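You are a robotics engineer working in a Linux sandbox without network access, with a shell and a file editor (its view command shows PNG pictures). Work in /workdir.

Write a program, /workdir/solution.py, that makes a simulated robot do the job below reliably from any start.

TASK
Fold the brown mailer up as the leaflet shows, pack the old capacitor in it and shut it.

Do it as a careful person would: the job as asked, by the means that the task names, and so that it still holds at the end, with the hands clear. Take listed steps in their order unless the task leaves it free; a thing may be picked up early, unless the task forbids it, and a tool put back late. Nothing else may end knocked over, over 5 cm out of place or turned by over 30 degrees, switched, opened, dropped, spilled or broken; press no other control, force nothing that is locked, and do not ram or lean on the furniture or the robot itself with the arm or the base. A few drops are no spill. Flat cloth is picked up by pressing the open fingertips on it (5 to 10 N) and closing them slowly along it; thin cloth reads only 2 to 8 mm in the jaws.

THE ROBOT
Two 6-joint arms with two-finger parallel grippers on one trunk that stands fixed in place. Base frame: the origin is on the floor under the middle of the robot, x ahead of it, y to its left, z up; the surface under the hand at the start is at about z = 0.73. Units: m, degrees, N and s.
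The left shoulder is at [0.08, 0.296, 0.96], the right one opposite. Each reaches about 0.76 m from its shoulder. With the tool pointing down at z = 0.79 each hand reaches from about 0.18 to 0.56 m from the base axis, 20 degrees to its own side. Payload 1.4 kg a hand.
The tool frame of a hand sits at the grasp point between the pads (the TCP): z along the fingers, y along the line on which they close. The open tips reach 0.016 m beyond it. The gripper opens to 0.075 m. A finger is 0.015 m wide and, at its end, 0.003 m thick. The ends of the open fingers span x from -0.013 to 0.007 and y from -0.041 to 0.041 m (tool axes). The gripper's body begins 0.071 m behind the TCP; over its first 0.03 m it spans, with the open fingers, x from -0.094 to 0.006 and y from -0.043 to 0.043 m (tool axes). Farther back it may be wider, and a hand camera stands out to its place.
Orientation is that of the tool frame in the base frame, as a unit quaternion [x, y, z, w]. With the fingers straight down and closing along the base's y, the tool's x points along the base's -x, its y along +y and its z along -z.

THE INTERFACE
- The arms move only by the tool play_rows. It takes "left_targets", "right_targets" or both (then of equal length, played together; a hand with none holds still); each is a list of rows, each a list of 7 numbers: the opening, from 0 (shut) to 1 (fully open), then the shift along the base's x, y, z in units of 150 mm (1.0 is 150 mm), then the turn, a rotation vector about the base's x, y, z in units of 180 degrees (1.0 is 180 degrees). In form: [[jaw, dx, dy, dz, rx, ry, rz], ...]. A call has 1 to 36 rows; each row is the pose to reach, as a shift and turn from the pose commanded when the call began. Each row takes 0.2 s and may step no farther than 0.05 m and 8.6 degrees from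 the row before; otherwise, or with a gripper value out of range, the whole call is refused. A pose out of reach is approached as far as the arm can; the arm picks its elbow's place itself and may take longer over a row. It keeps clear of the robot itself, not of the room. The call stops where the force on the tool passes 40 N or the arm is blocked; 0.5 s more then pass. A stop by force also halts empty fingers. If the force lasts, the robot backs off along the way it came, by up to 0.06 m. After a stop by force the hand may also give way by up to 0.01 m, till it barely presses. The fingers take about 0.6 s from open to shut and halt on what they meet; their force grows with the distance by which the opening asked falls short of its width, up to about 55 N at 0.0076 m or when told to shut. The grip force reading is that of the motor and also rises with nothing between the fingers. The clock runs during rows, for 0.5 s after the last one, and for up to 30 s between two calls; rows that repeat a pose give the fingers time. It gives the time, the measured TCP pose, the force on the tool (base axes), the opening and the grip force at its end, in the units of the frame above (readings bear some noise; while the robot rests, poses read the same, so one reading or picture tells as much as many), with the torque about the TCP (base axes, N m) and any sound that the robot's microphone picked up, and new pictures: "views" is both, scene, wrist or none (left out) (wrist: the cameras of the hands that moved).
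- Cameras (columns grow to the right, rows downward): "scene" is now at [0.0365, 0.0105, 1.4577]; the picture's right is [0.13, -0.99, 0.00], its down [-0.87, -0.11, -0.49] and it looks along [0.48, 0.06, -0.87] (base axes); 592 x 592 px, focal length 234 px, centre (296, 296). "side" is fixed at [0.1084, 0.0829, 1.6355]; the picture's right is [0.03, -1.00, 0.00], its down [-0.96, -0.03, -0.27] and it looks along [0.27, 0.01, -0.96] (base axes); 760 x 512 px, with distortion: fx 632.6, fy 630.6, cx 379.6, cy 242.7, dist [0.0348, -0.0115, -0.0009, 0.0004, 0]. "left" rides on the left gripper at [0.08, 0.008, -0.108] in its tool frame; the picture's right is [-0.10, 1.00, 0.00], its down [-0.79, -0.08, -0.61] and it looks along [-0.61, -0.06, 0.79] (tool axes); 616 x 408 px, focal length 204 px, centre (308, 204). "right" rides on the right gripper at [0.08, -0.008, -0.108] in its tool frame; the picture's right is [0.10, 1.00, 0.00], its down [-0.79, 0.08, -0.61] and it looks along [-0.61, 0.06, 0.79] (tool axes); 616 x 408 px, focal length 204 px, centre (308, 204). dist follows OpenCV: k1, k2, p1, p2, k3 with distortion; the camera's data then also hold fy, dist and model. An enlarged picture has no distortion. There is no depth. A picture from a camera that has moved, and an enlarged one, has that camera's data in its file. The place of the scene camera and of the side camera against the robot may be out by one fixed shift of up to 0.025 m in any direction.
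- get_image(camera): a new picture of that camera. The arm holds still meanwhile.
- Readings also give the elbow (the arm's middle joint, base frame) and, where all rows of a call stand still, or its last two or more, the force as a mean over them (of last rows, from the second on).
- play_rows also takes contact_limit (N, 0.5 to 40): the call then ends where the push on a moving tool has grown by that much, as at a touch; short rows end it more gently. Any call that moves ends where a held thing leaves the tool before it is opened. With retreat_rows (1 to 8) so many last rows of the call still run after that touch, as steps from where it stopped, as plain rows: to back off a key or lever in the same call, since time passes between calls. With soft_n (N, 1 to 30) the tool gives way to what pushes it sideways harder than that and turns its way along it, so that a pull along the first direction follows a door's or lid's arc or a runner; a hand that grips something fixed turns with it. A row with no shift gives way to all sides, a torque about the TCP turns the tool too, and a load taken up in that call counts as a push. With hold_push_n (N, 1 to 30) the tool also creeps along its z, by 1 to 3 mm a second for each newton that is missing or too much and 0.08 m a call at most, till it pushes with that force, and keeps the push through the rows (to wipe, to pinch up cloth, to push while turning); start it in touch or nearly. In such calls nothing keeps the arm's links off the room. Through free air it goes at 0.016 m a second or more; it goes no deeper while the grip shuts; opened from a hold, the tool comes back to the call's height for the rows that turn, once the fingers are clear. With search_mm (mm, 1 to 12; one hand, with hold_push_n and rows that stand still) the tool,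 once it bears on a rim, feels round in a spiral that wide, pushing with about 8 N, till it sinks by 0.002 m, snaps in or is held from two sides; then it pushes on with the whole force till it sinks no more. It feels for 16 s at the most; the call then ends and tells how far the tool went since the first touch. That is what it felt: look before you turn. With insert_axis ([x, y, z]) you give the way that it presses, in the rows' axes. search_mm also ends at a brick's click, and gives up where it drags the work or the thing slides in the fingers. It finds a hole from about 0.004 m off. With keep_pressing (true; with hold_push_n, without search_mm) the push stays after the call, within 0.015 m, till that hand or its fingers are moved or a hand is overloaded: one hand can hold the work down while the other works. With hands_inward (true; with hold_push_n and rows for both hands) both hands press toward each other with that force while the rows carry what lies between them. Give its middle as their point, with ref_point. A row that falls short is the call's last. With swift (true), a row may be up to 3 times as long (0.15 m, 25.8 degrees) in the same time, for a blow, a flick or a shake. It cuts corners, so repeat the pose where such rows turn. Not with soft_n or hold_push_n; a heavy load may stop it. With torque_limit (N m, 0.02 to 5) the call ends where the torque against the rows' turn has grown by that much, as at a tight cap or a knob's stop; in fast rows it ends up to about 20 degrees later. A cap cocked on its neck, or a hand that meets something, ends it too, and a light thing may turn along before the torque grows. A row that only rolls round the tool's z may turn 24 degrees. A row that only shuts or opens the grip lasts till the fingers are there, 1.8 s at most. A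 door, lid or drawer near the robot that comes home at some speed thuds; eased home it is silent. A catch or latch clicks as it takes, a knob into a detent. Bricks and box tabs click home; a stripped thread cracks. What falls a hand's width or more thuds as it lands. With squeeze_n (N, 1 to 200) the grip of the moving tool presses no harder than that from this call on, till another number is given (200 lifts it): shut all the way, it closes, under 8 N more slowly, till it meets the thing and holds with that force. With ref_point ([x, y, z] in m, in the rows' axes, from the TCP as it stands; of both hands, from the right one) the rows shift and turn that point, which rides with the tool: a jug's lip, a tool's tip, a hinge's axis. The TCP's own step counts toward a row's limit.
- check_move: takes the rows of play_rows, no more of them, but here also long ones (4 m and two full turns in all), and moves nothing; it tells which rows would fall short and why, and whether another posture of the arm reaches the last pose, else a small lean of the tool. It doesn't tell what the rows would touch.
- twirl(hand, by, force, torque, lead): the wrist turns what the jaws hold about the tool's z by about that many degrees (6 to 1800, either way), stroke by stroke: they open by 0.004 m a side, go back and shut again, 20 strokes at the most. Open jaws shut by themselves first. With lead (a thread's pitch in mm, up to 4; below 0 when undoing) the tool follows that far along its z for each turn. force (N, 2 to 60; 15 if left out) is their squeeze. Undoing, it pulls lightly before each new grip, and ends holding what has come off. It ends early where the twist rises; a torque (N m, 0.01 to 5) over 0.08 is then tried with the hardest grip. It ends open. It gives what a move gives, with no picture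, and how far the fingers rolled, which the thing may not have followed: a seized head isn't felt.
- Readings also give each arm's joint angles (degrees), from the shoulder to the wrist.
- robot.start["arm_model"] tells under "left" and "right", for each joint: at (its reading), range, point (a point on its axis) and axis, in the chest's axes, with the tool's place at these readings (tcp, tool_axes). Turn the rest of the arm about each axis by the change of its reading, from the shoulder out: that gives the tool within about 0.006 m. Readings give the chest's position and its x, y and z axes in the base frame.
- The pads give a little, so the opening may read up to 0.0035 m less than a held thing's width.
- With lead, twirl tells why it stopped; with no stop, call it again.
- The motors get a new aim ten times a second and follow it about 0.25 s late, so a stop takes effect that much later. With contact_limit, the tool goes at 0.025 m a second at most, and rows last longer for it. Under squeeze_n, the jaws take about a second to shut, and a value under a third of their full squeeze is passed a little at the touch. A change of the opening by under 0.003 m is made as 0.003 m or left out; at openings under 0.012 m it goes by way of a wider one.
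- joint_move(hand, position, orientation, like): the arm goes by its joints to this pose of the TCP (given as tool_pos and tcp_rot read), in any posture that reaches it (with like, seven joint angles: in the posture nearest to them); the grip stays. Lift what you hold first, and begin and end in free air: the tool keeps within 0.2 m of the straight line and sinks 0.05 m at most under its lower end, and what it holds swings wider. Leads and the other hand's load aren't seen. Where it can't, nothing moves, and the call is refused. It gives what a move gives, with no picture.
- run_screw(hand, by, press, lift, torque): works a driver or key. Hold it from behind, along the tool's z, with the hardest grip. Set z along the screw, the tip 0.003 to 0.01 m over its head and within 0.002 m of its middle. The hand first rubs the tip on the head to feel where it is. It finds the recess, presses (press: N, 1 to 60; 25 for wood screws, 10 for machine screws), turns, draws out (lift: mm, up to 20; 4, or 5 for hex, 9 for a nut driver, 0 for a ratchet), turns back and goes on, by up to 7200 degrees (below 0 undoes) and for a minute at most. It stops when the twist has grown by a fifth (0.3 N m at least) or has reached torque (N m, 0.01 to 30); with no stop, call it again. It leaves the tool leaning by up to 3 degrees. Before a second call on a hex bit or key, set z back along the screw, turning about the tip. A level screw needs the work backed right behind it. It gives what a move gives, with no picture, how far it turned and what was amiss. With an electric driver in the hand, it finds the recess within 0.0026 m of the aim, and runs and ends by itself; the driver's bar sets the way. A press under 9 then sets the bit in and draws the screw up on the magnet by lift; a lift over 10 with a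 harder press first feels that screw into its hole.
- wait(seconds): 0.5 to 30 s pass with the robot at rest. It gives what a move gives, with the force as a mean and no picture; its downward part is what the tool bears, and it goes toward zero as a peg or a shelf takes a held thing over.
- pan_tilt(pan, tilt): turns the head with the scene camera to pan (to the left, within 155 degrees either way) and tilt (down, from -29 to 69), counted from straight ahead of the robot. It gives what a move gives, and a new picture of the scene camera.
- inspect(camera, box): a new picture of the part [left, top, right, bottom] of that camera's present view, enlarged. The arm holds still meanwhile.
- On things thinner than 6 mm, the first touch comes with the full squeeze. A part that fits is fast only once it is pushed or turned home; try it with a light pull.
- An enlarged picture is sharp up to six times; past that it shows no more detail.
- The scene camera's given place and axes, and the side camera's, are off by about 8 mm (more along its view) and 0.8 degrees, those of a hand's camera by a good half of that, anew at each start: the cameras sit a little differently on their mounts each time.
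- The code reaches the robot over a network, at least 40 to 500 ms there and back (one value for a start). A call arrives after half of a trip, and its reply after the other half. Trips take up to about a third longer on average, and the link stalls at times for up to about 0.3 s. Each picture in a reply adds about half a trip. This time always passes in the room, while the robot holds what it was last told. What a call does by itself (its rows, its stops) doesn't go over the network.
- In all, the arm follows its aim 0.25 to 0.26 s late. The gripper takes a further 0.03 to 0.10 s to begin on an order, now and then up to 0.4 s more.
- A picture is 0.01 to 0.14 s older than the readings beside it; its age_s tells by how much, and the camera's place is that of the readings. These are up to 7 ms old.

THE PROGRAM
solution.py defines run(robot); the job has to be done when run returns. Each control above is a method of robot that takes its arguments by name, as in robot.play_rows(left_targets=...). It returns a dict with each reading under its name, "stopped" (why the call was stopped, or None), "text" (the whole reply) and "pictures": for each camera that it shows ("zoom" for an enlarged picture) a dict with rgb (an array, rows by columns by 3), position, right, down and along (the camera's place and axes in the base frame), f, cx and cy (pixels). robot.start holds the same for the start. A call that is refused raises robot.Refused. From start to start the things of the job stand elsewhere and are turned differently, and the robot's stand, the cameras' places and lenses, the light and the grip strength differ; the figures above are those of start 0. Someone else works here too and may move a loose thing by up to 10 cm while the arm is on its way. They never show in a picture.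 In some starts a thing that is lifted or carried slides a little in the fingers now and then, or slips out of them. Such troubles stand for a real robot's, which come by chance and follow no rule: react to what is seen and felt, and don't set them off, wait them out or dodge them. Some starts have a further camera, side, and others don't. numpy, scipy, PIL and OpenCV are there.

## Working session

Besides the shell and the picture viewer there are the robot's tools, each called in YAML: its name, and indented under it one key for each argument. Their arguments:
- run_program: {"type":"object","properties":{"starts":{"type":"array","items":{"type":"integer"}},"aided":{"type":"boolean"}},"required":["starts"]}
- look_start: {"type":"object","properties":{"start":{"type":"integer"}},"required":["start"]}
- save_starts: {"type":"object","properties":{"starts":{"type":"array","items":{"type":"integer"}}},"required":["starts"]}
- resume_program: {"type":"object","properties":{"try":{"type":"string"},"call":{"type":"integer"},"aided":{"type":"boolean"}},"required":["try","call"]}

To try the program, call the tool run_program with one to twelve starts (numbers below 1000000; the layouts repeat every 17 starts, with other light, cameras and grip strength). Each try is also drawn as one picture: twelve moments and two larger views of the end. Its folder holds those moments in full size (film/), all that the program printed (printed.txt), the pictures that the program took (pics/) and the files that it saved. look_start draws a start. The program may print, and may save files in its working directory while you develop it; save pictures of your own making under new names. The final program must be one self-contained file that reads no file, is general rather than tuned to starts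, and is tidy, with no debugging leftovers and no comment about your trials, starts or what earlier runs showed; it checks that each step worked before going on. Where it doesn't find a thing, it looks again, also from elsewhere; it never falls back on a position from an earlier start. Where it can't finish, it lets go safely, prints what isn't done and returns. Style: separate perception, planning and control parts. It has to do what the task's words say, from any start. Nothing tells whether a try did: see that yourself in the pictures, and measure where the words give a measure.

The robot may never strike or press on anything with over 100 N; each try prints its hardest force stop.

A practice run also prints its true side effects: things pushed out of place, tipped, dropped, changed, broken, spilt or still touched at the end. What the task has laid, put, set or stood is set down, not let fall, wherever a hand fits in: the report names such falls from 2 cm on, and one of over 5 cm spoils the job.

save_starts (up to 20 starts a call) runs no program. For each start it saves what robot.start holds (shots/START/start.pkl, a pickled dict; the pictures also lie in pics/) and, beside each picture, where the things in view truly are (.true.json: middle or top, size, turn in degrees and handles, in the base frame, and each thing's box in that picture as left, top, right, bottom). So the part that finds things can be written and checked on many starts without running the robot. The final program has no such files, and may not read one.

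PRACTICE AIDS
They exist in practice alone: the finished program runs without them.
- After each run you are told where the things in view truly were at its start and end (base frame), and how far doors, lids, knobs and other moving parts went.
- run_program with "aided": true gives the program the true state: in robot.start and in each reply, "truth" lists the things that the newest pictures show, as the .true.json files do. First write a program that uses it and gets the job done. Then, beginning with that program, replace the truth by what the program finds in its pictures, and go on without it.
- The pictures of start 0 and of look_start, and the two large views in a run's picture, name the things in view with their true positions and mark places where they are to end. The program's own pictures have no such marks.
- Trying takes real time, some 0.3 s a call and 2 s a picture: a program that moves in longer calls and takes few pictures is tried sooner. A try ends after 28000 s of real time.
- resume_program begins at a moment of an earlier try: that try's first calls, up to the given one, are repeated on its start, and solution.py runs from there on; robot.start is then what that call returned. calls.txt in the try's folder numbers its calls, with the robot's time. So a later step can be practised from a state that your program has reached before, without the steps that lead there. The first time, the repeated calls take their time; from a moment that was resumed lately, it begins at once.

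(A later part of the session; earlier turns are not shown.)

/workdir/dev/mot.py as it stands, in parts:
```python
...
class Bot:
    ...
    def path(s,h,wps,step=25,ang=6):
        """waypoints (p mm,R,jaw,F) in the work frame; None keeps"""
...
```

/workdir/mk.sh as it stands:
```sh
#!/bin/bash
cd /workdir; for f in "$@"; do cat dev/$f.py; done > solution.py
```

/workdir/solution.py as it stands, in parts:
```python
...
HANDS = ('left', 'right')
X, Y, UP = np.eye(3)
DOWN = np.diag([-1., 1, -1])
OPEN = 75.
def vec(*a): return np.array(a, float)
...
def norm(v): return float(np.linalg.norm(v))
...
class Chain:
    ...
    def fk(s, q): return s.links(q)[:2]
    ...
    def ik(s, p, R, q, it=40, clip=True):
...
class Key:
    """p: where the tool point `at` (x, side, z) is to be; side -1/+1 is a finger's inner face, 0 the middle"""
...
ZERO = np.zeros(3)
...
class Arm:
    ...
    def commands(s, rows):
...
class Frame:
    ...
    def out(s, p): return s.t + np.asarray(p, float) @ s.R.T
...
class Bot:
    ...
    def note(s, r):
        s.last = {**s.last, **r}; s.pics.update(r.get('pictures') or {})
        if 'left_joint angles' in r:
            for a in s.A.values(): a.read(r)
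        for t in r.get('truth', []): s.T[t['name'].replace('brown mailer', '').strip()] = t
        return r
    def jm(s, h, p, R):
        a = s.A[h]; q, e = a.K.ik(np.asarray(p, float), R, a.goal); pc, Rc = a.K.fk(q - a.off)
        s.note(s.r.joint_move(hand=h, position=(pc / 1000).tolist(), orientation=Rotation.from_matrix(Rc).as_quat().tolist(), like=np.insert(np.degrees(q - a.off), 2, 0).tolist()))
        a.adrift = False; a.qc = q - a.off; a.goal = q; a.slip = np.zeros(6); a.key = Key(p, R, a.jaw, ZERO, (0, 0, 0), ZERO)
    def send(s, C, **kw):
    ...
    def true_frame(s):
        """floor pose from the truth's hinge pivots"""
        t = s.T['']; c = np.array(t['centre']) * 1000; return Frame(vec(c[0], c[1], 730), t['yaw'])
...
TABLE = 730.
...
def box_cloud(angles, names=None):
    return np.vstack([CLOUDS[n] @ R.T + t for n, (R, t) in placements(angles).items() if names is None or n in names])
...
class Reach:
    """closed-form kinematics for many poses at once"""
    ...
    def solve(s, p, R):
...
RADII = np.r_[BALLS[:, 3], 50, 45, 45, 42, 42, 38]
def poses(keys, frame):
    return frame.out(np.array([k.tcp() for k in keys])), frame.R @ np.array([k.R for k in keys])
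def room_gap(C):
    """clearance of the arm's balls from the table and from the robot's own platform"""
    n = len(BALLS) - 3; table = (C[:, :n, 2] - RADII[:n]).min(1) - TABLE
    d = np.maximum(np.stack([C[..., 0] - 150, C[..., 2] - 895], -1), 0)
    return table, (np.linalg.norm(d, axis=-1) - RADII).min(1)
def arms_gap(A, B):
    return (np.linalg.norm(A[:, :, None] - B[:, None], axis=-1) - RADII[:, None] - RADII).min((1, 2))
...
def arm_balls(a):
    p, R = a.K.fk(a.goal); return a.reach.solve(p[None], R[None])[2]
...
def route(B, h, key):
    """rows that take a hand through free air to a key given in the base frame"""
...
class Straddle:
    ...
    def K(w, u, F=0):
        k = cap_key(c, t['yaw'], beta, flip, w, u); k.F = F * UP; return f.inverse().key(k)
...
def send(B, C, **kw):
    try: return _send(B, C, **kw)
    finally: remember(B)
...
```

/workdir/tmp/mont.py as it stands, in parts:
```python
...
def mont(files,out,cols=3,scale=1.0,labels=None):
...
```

View /workdir/tmp/a.png

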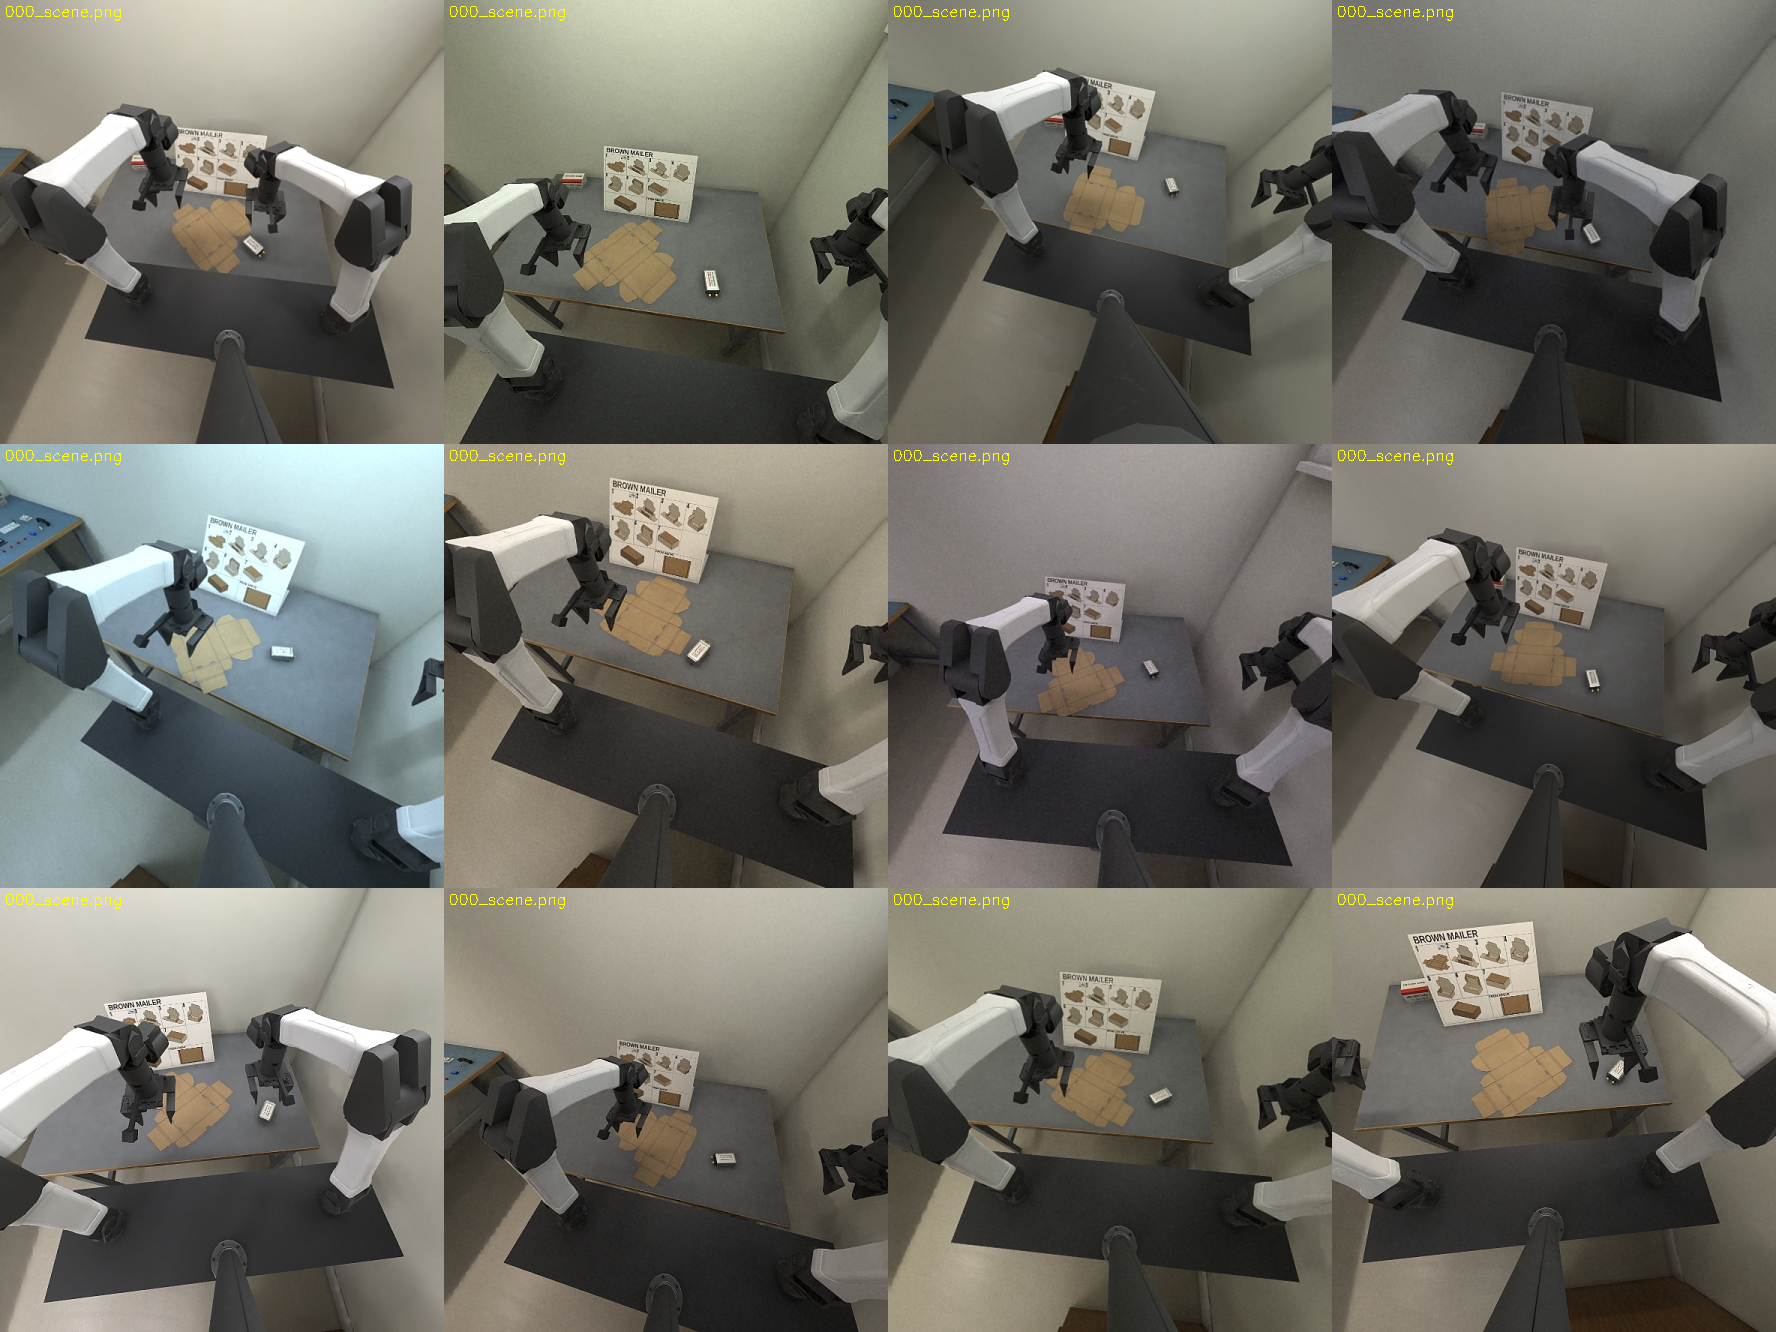

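View /workdir/tmp/b.png

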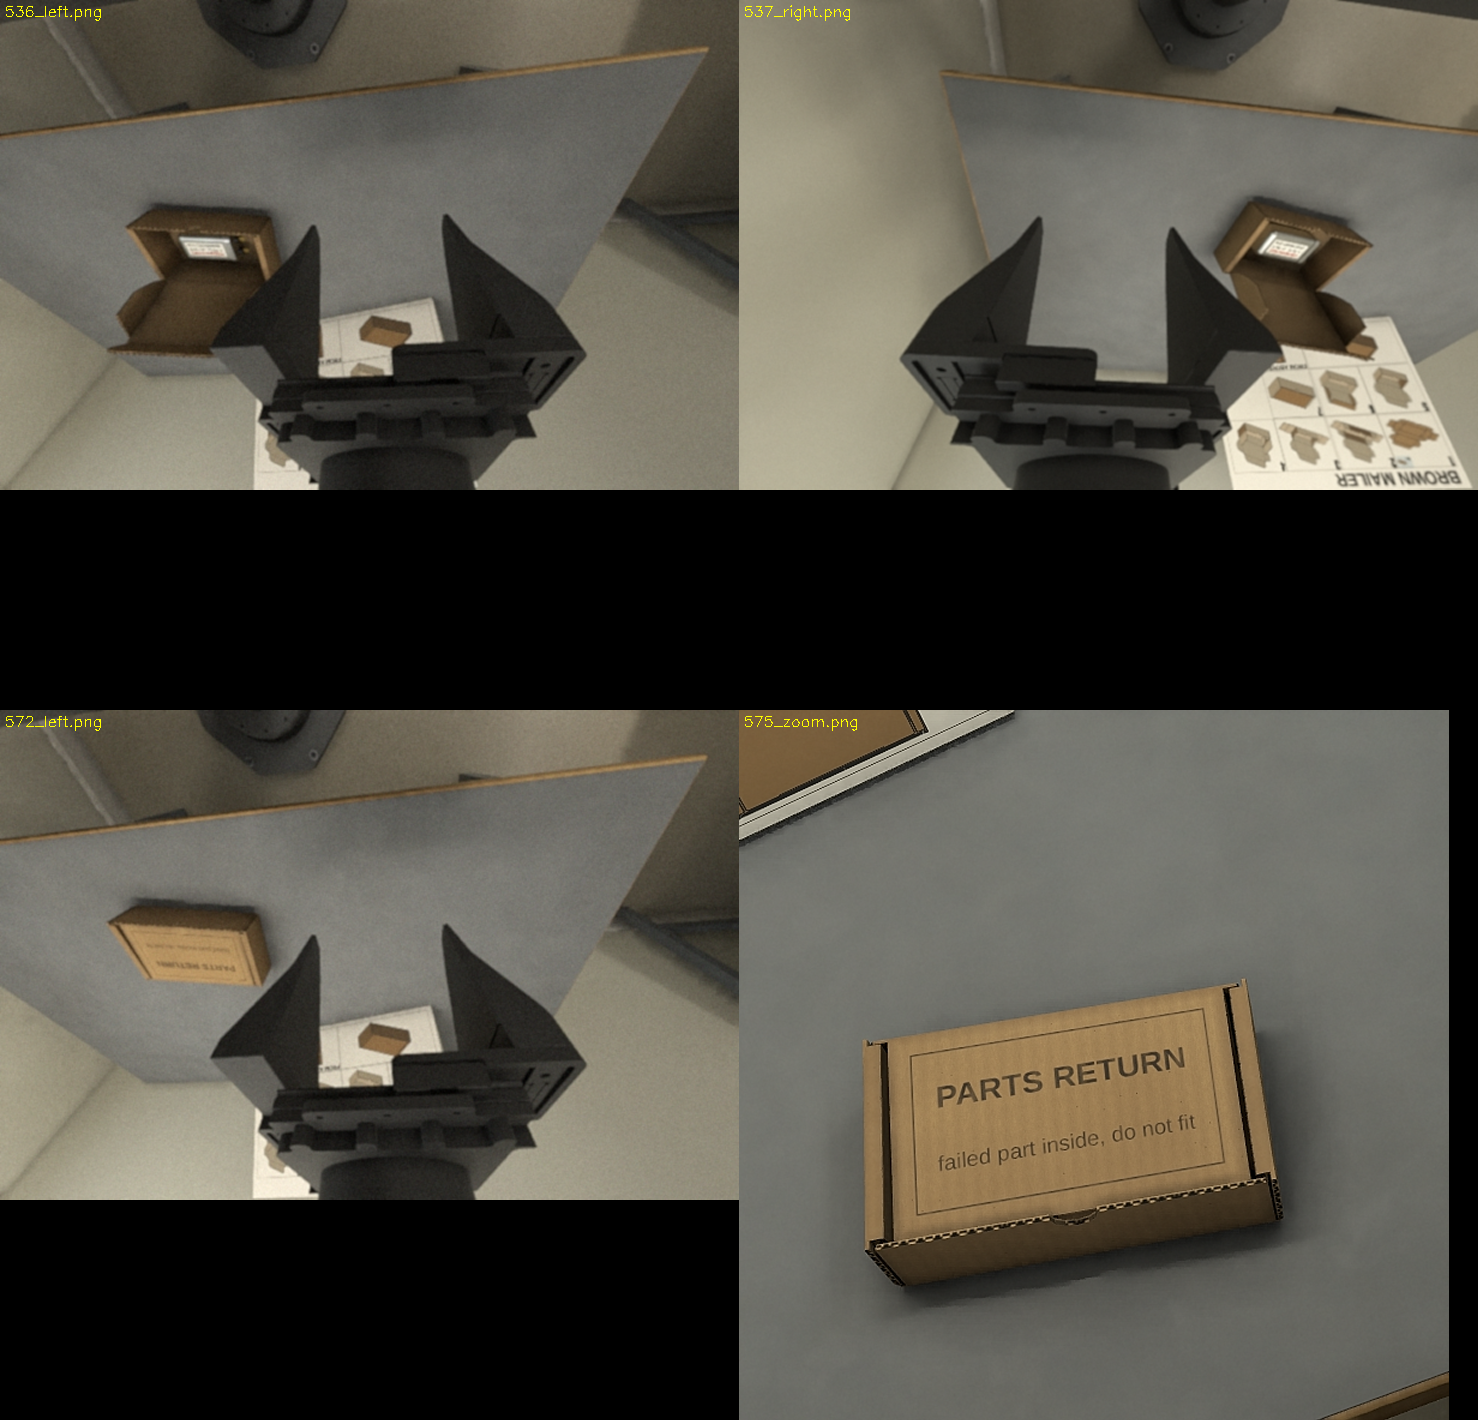

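```bash
cd /workdir && python3 -c "
import pickle,numpy as np
for i in range(17):
    s=pickle.load(open(f'shots/{i}/start.pkl','rb'));c=s['pictures']['scene']
    print(i,np.round(s['left_tool_pos'],2),np.round(s['right_tool_pos'],2),np.round(s['right_elbow'],2),s['head pan, tilt'],np.round(c['position'],2),round(c['f']),[round(s['pictures'][h]['f']) for h in ('left','right')],np.round(s['chest position'],3))
print(np.round(s['arm_model']['left']['range']))
import sys;sys.path.insert(0,'tmp');from mont import mont
mont([f'shots/{i}/pics/000_scene.png' for i in range(12,17)]+['shots/4/pics/000_right.png'],'tmp/a.png',3,0.9)
"; python3 -c "import black" ; python3 -c "import autopep8"; python3 -c "import pyflakes"; cat runs/074_start12/pics/575_zoom.json
```

```text
0 [0.32 0.24 1.02] [ 0.33 -0.07  0.94] [ 0.17 -0.22  1.2 ] [7.3, 60.7] [0.04 0.01 1.46] 234 [204, 204] [ 0.   -0.    0.96]
1 [0.33 0.35 0.94] [ 0.39 -0.42  0.94] [ 0.19 -0.34  1.2 ] [8.6, 49.1] [0.05 0.02 1.48] 288 [204, 204] [ 0.   -0.    0.96]
2 [0.34 0.21 0.97] [ 0.38 -0.45  0.94] [ 0.19 -0.35  1.2 ] [13.2, 68.8] [0.02 0.02 1.45] 222 [204, 204] [-0.   -0.    0.96]
3 [0.32 0.33 0.97] [0.27 0.02 0.94] [ 0.16 -0.18  1.19] [12.0, 63.0] [0.03 0.02 1.45] 239 [204, 204] [0.   0.   0.96]
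4 [0.25 0.3  0.97] [ 0.4  -0.37  0.94] [ 0.2  -0.32  1.19] [27.0, 61.4] [0.03 0.04 1.46] 281 [204, 204] [-0.   -0.    0.96]
5 [0.33 0.3  0.94] [ 0.39 -0.41  0.94] [ 0.2  -0.34  1.19] [18.0, 66.1] [0.02 0.02 1.45] 296 [204, 204] [-0.    0.    0.96]
6 [0.39 0.22 0.94] [ 0.37 -0.47  0.94] [ 0.18 -0.36  1.2 ] [4.0, 54.3] [0.05 0.01 1.47] 241 [204, 204] [ 0.   -0.    0.96]
7 [0.29 0.27 1.02] [ 0.39 -0.42  0.94] [ 0.19 -0.34  1.2 ] [16.6, 63.8] [0.03 0.02 1.45] 227 [204, 204] [-0.   -0.    0.96]
8 [0.29 0.16 0.99] [ 0.36 -0.17  0.94] [ 0.17 -0.26  1.21] [-5.5, 61.0] [ 0.04 -0.01  1.46] 254 [204, 204] [-0.    0.    0.96]
9 [0.33 0.22 0.94] [ 0.27 -0.45  0.94] [ 0.1  -0.32  1.22] [13.5, 51.3] [0.05 0.02 1.47] 234 [204, 204] [0.   0.   0.96]
10 [0.32 0.23 0.98] [ 0.29 -0.42  0.94] [ 0.1  -0.32  1.22] [5.6, 63.5] [0.03 0.01 1.45] 260 [204, 204] [-0.   -0.    0.96]
11 [0.35 0.5  0.94] [ 0.28 -0.18  1.02] [ 0.1  -0.28  1.22] [-5.2, 68.8] [ 0.02 -0.01  1.45] 285 [204, 204] [-0.    0.    0.96]
12 [0.33 0.07 0.94] [ 0.31 -0.25  1.  ] [ 0.1  -0.29  1.22] [-20.4, 60.3] [ 0.03 -0.03  1.46] 266 [204, 204] [0.   0.   0.96]
13 [0.33 0.26 0.97] [ 0.38 -0.43  0.94] [ 0.19 -0.34  1.2 ] [17.2, 58.2] [0.04 0.03 1.46] 294 [204, 204] [ 0.   -0.    0.96]
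14 [0.33 0.27 1.02] [ 0.27 -0.04  0.94] [ 0.14 -0.22  1.21] [3.2, 66.9] [0.03 0.   1.45] 302 [204, 204] [-0.   -0.    0.96]
15 [0.34 0.2  0.94] [ 0.32 -0.1   0.94] [ 0.15 -0.24  1.21] [-2.9, 64.3] [ 0.03 -0.    1.45] 278 [204, 204] [ 0.   -0.    0.96]
16 [0.35 0.18 0.94] [ 0.36 -0.17  0.94] [ 0.16 -0.26  1.21] [-3.3, 59.1] [ 0.04 -0.    1.46] 226 [204, 204] [-0.   -0.    0.96]
[[-148.  173.]
 [ -88.  118.]
 [   0.    0.]
 [   2.  175.]
 [ -88.   88.]
 [   2.  178.]
 [-118.  118.]]
{"position": [0.0325, -0.0292, 1.4584], "right": [-0.3487, -0.9372, 0.0], "down": [-0.8144, 0.303, -0.4949], "along": [0.4639, -0.1726, -0.8689], "f": 1300.9, "cx": 572.4, "cy": 237.3, "age_s": 0.038}Traceback (most recent call last):
  File "<string>", line 1, in <module>
    import black
ModuleNotFoundError: No module named 'black'
Traceback (most recent call last):
  File "<string>", line 1, in <module>
    import autopep8
ModuleNotFoundError: No module named 'autopep8'
Traceback (most recent call last):
  File "<string>", line 1, in <module>
    import pyflakes
ModuleNotFoundError: No module named 'pyflakes'
```

View /workdir/tmp/a.png

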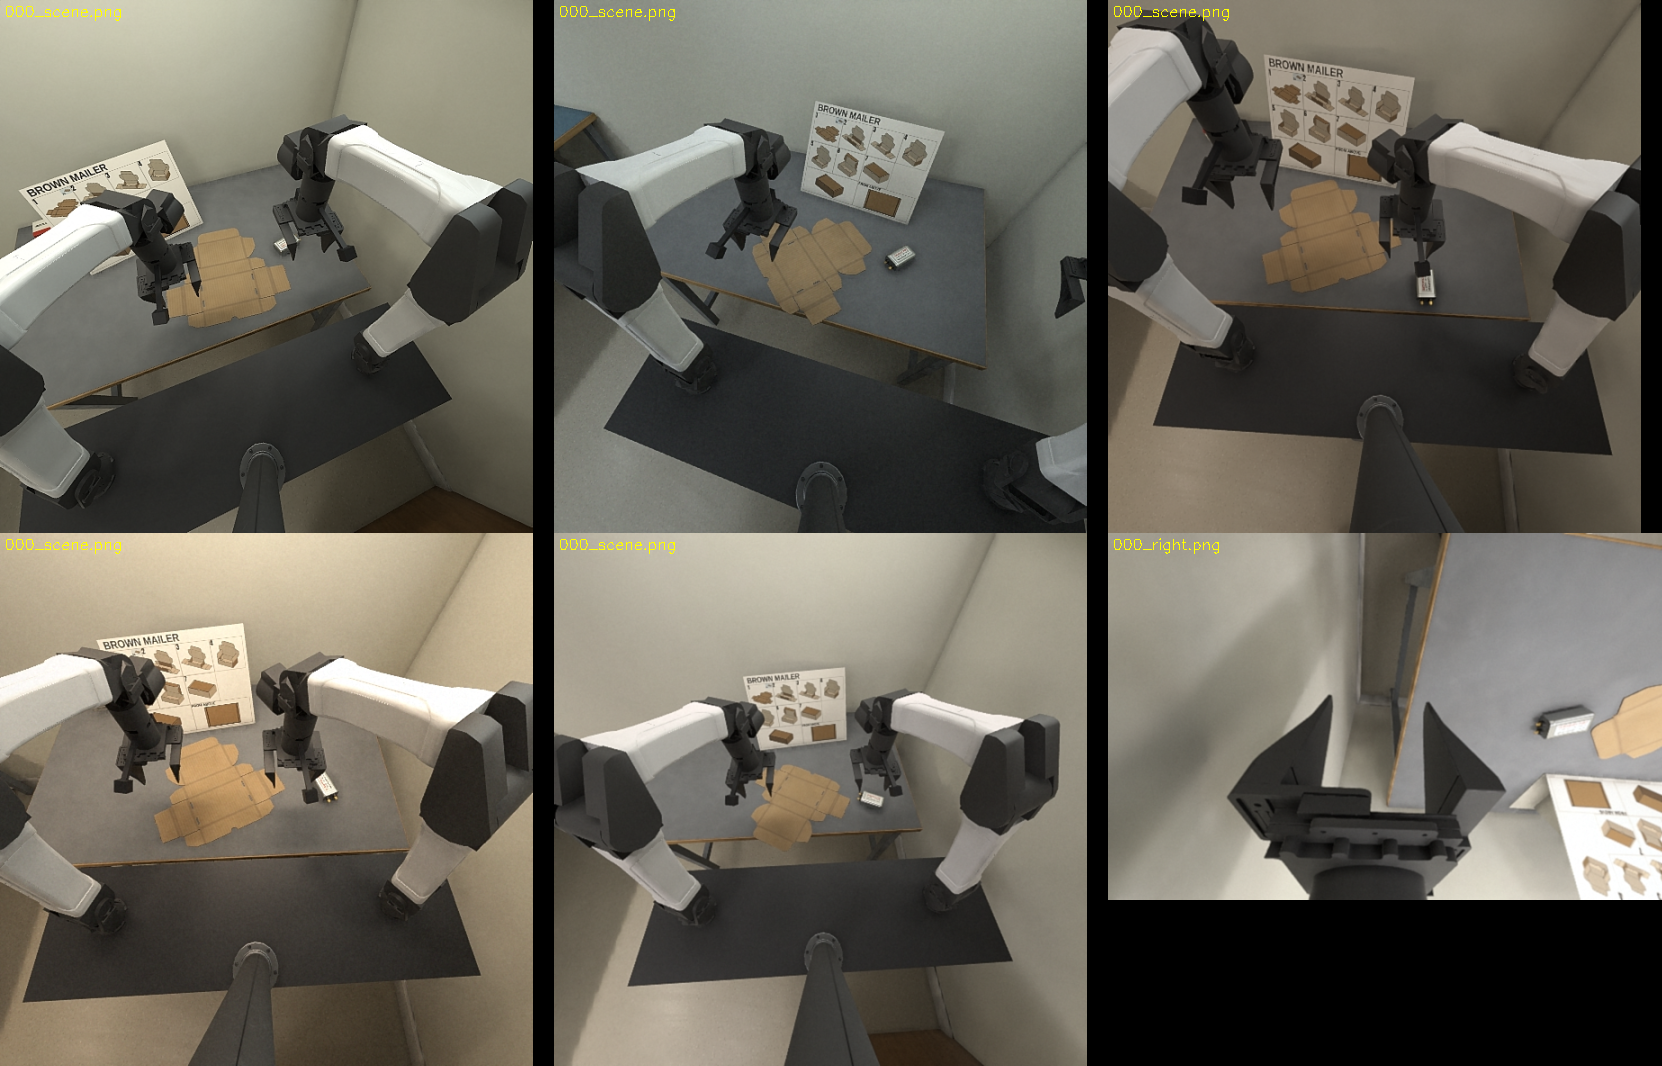

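```bash
cd /workdir && cat > tmp/w.py <<'E'
import pickle,numpy as np
np.set_printoptions(precision=3,suppress=True)
def ray(i,cam,u,v):
    c=pickle.load(open(f'shots/{i}/start.pkl','rb'))['pictures'][cam]
    return c['position'],c['along']+c['right']*(u-c['cx'])/c['f']+c['down']*(v-c['cy'])/c['f']
def at(i,cam,u,v,z):
    p,d=ray(i,cam,u,v);return p+d*(z-p[2])/d[2]
S=lambda x,y,c,r:((x-554*c)/.9,(y-533*r)/.9)
for i,c,r,sk,tb,lf in ((12,0,0,(425,465),(369,289),[(203,228),(165,141),(20,189)]),(13,1,0,(955,440),(985,368),[(910,223),(943,131),(815,102),(802,192)]),(14,2,0,(1515,500),(1528,320),[(1415,78),(1265,56)]),(15,0,1,(412,1030),(412,850),[(255,731),(243,624),(97,640)]),(16,1,1,(960,1010),(921,829),[(847,740),(845,668),(743,677),(758,750)])):
    print(i,'skirt',at(i,'scene',*S(*sk,c,r),.05),'corner',at(i,'scene',*S(*tb,c,r),.73),'leaflet',[at(i,'scene',*S(*p,c,r),z) for p,z in zip(lf,(.73,1.0,1.0,.73))])
print(at(4,'right',282,100,.05),at(4,'right',345,100,.73))
E
python3 tmp/w.py; ls runs/074_start12/film | head -20
```

```text
12 skirt [-0.455 -0.626  0.05 ] corner [ 0.221 -0.463  0.73 ] leaflet [array([ 0.666, -0.004,  0.73 ]), array([0.813, 0.02 , 1.   ]), array([0.735, 0.42 , 1.   ])]
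13 skirt [ 0.18  -0.558  0.05 ] corner [ 0.298 -0.346  0.73 ] leaflet [array([ 0.743, -0.096,  0.73 ]), array([ 0.876, -0.101,  1.   ]), array([0.921, 0.317, 1.   ]), array([0.778, 0.33 , 0.73 ])]
14 skirt [-0.383 -0.596  0.05 ] corner [ 0.201 -0.394  0.73 ] leaflet [array([ 1.178, -0.097,  0.73 ]), array([0.814, 0.343, 1.   ])]
15 skirt [-0.428 -0.609  0.05 ] corner [ 0.193 -0.438  0.73 ] leaflet [array([0.66 , 0.006, 0.73 ]), array([0.841, 0.026, 1.   ]), array([0.785, 0.449, 1.   ])]
16 skirt [-0.381 -0.679  0.05 ] corner [ 0.322 -0.41   0.73 ] leaflet [array([ 0.821, -0.186,  0.73 ]), array([ 0.97 , -0.165,  1.   ]), array([0.924, 0.265, 1.   ]), array([0.777, 0.259, 0.73 ])]
[ 0.512 -0.48   0.05 ] [ 0.377 -0.322  0.73 ]
00_940s.png
01_940s.png
02_941s.png
03_941s.png
04_942s.png
05_942s.png
06_986s.png
07_986s.png
08_1037s.png
09_1037s.png
10_1059s.png
11_1059s.png
```

```bash
cd /workdir && cat > dev/e3.py <<'E'
def camera_of(pic): return np.array(pic['position']) * 1000, np.array([pic['right'], pic['down'], pic['along']]).T
def behind_hand(eye, P, w):
    """whether the hand hides points (tool frame) from its camera at eye"""
    d = P - eye; t = (6 - eye[0]) / np.minimum(d[..., 0], -1e-6); y, z = abs(eye[1] + t * d[..., 1]), eye[2] + t * d[..., 2]
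    return (z < 21) & (y < w / 2 + 6 + .5 * (21 - z)) & (t < 1)
def viewpoints(B, h, count):
    a = B.A[h]; rng = np.random.default_rng(0); N = 6000; eye, axes = a.mount
    p = rng.uniform((260, -60, 860), (500, 300, 1000), (N, 3)) * (1, 1 if h == 'left' else -1, 1)
    R = (Rotation.from_rotvec(rng.uniform(-.8, .8, (N, 3)) * (1, 1, 0)) * Rotation.from_rotvec(rng.uniform(0, 2 * np.pi, (N, 1)) * UP)).as_matrix() @ DOWN
    q, m, C = a.reach.solve(p, R); table, body = room_gap(C)
    ok = (m > 12) & (table > 70) & (body > 50) & (arms_gap(C, arm_balls(B.A[HANDS[h == 'left']])) > 60) & ((C[..., 1] - RADII).min(1) > -400) & ((C[..., 0] + RADII).max(1) < 570)
    p, R, q = p[ok], R[ok], q[ok]; P = (B.f.out(box_cloud({})[::12]) - p[:, None]) @ R; d = (P - eye) @ axes
    seen = ((abs(d[..., 0]) < 1.3 * d[..., 2]) & (abs(d[..., 1]) < .85 * d[..., 2]) & ~behind_hand(eye, P, 0)).mean(1)
    good = np.flatnonzero(seen >= min(.85, np.sort(seen)[-80])); chosen = [good[np.argmax(seen[good])]]
    apart = lambda i, j: np.linalg.norm((q[i][:, None] - q[j]) * (1, 1.5, 1, .7, .7, .4), axis=-1)
    while len(chosen) < count: chosen.append(good[apart(good, chosen).min(1).argmax()])
    order = [chosen.pop(0)]
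    while chosen: order.append(chosen.pop(int(apart(chosen, order[-1:]).argmin())))
    print(h, len(p), len(good), seen[order].round(2))
    return [Key(p[i], R[i], 0., ZERO, (0, 0, 0), ZERO) for i in order]
def zoom_on(B, cam, pos, axes, P, margin):
    pic = B.pics[cam]; d = (P - pos) @ axes; d = d[d[:, 2] > 20]; uv = d[:, :2] / d[:, 2:] * pic['f'] + (pic['cx'], pic['cy']); size = pic['rgb'].shape[1::-1]
    box = np.r_[np.clip(uv.min(0) - margin, 0, size), np.clip(uv.max(0) + margin, 0, size)].astype(int).tolist()
    return B.note(B.r.inspect(camera=cam, box=box))['pictures']['zoom']
def run(robot):
    B = Bot(robot); D = dict(start={k: v for k, v in robot.start.items()}, views=[]); B.things = np.zeros((0, 4)); B.angles = {}
    for h, a in B.A.items():
        a.reach = Reach(a.K); p, R = a.K.fk(a.q); pos, axes = camera_of(B.pics[h]); a.mount = (pos - p) @ R, R.T @ axes
    PARK = dict(left=vec(250, 450, 1000), right=vec(250, -300, 1000))
    for h in HANDS: B.jm(h, PARK[h], DOWN)
    D['scene'] = B.note(robot.pan_tilt(pan=5, tilt=60))['pictures']['scene']; B.f = B.true_frame(); D['truth0'] = dict(B.T)
    D['table'] = zoom_on(B, 'scene', *camera_of(D['scene']), np.array([(x, y, TABLE) for x in (150, 850) for y in (-520, 650)]), 0)
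    D['blank'] = zoom_on(B, 'scene', *camera_of(D['scene']), B.f.out(box_cloud({})), 15)
    for h, a in B.A.items():
        D['fingers', h] = B.note(robot.inspect(camera=h, box=[218, 140, 398, 260]))['pictures']['zoom'], a.opening
        D['down', h] = B.note(robot.get_image(camera=h))['pictures'][h], a.q.copy()
        for key in viewpoints(B, h, 9):
            B.send({h: a.commands(route(B, h, key))}); B.note(robot.wait(seconds=.5)); p, R = a.K.fk(a.q)
            pic = zoom_on(B, h, p + R @ a.mount[0], R @ a.mount[1], B.f.out(box_cloud({})), 30)
            D['views'].append(dict(h=h, pic=pic, q=a.q.copy(), qc=a.qc.copy(), slip=a.slip.copy(), truth=dict(B.T)))
        B.send({h: a.commands(route(B, h, Key(PARK[h], DOWN, OPEN, ZERO, (0, 0, 0), ZERO)))})
    D['mount'] = {h: a.mount for h, a in B.A.items()}; pickle.dump(D, open('cal.pkl', 'wb')); print(B.last['time_s'])
E
./mk.sh core box plan crease e3 && cat > tmp/t2.py <<'E'
import sys,pickle,time;sys.path.insert(0,'/workdir')
from solution import *
class R_: pass
for i in (1,4,9,12,16):
    r=R_(); r.start=pickle.load(open(f'/workdir/shots/{i}/start.pkl','rb'))
    import json; t=json.load(open(f'/workdir/shots/{i}/pics/000_scene.true.json'))['things'][0]
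    B=Bot(r);B.things=np.zeros((0,4));B.angles={};B.f=Frame(vec(t['centre'][0]*1000,t['centre'][1]*1000,730),t['yaw'])
    for h,a in B.A.items():
        a.reach = Reach(a.K); p, R = a.K.fk(a.q); pos, axes = camera_of(B.pics[h]); a.mount = (pos - p) @ R, R.T @ axes
        a.goal=a.K.ik(dict(left=vec(250, 450, 1000), right=vec(250, -300, 1000))[h],DOWN,a.q)[0]
    for h,a in B.A.items():
        t0=time.time();K=viewpoints(B,h,9); [a.commands(route(B,h,k)) for k in K]
        if i==4: print(a.reach.solve(*poses(K,Frame()))[0].round(),time.time()-t0,a.mount[0])
E
python3 tmp/t2.py
```

```text
left 1509 99 [1.   0.95 0.99 0.87 0.95 0.98 0.85 0.85 0.94]
right 1395 279 [1.   0.97 0.94 0.96 0.91 0.93 0.87 0.96 0.85]
left 1508 83 [1.   0.85 0.91 0.87 0.89 0.87 0.92 0.91 0.91]
[[  55.   -0.  121.   34.  122.   93.]
 [  30.   20.   88.   72.   91.   32.]
 [  10.   -4.  117.   66.   86.  -32.]
 [  -8.  -22.  120.   71.   85.  106.]
 [ -47.   -8.  139.   74.   45.   79.]
 [   6.  -32.  152.   18.   65.   31.]
 [  57.   -1.  132.   42.  140.  -89.]
 [  32.   35.   74.   71.  120. -100.]
 [  50.   43.   74.   68.  140.   96.]] 0.24237561225891113 [  80.28     8.586 -108.278]
right 1395 235 [1.   1.   0.87 0.94 0.85 0.97 1.   0.93 0.95]
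[[  26.   29.   99.   15.   58.  -32.]
 [  13.   46.   74.   74.   68.    7.]
 [  63.   33.   66.   62.  122.   -3.]
 [  59.   -0.  121.   43.  131.   14.]
 [  60.   -2.  146.  -21.   97.  -82.]
 [   6.  -28.  152.    9.   65.  -63.]
 [  19.   -1.  132.   28.   49.   54.]
 [  36.   27.  109.   40.   37.  103.]
 [  18.   -7.  116.   74.   83. -102.]] 0.21755266189575195 [  79.283   -8.364 -107.653]
left 1508 89 [0.98 0.9  0.84 0.88 0.87 0.97 0.85 0.87 0.87]
right 1395 208 [1.   0.87 0.97 0.96 0.91 0.87 0.91 1.   0.86]
left 1508 204 [1.   0.98 0.92 0.85 0.85 0.87 0.98 0.89 0.86]
right 1395 99 [1.   0.9  0.86 0.85 0.91 0.87 0.97 0.97 0.87]
left 1508 107 [1.   0.92 0.86 0.93 0.91 0.85 0.94 0.88 0.92]
right 1395 172 [1.   0.91 0.89 0.95 1.   0.88 1.   0.86 0.99]
```

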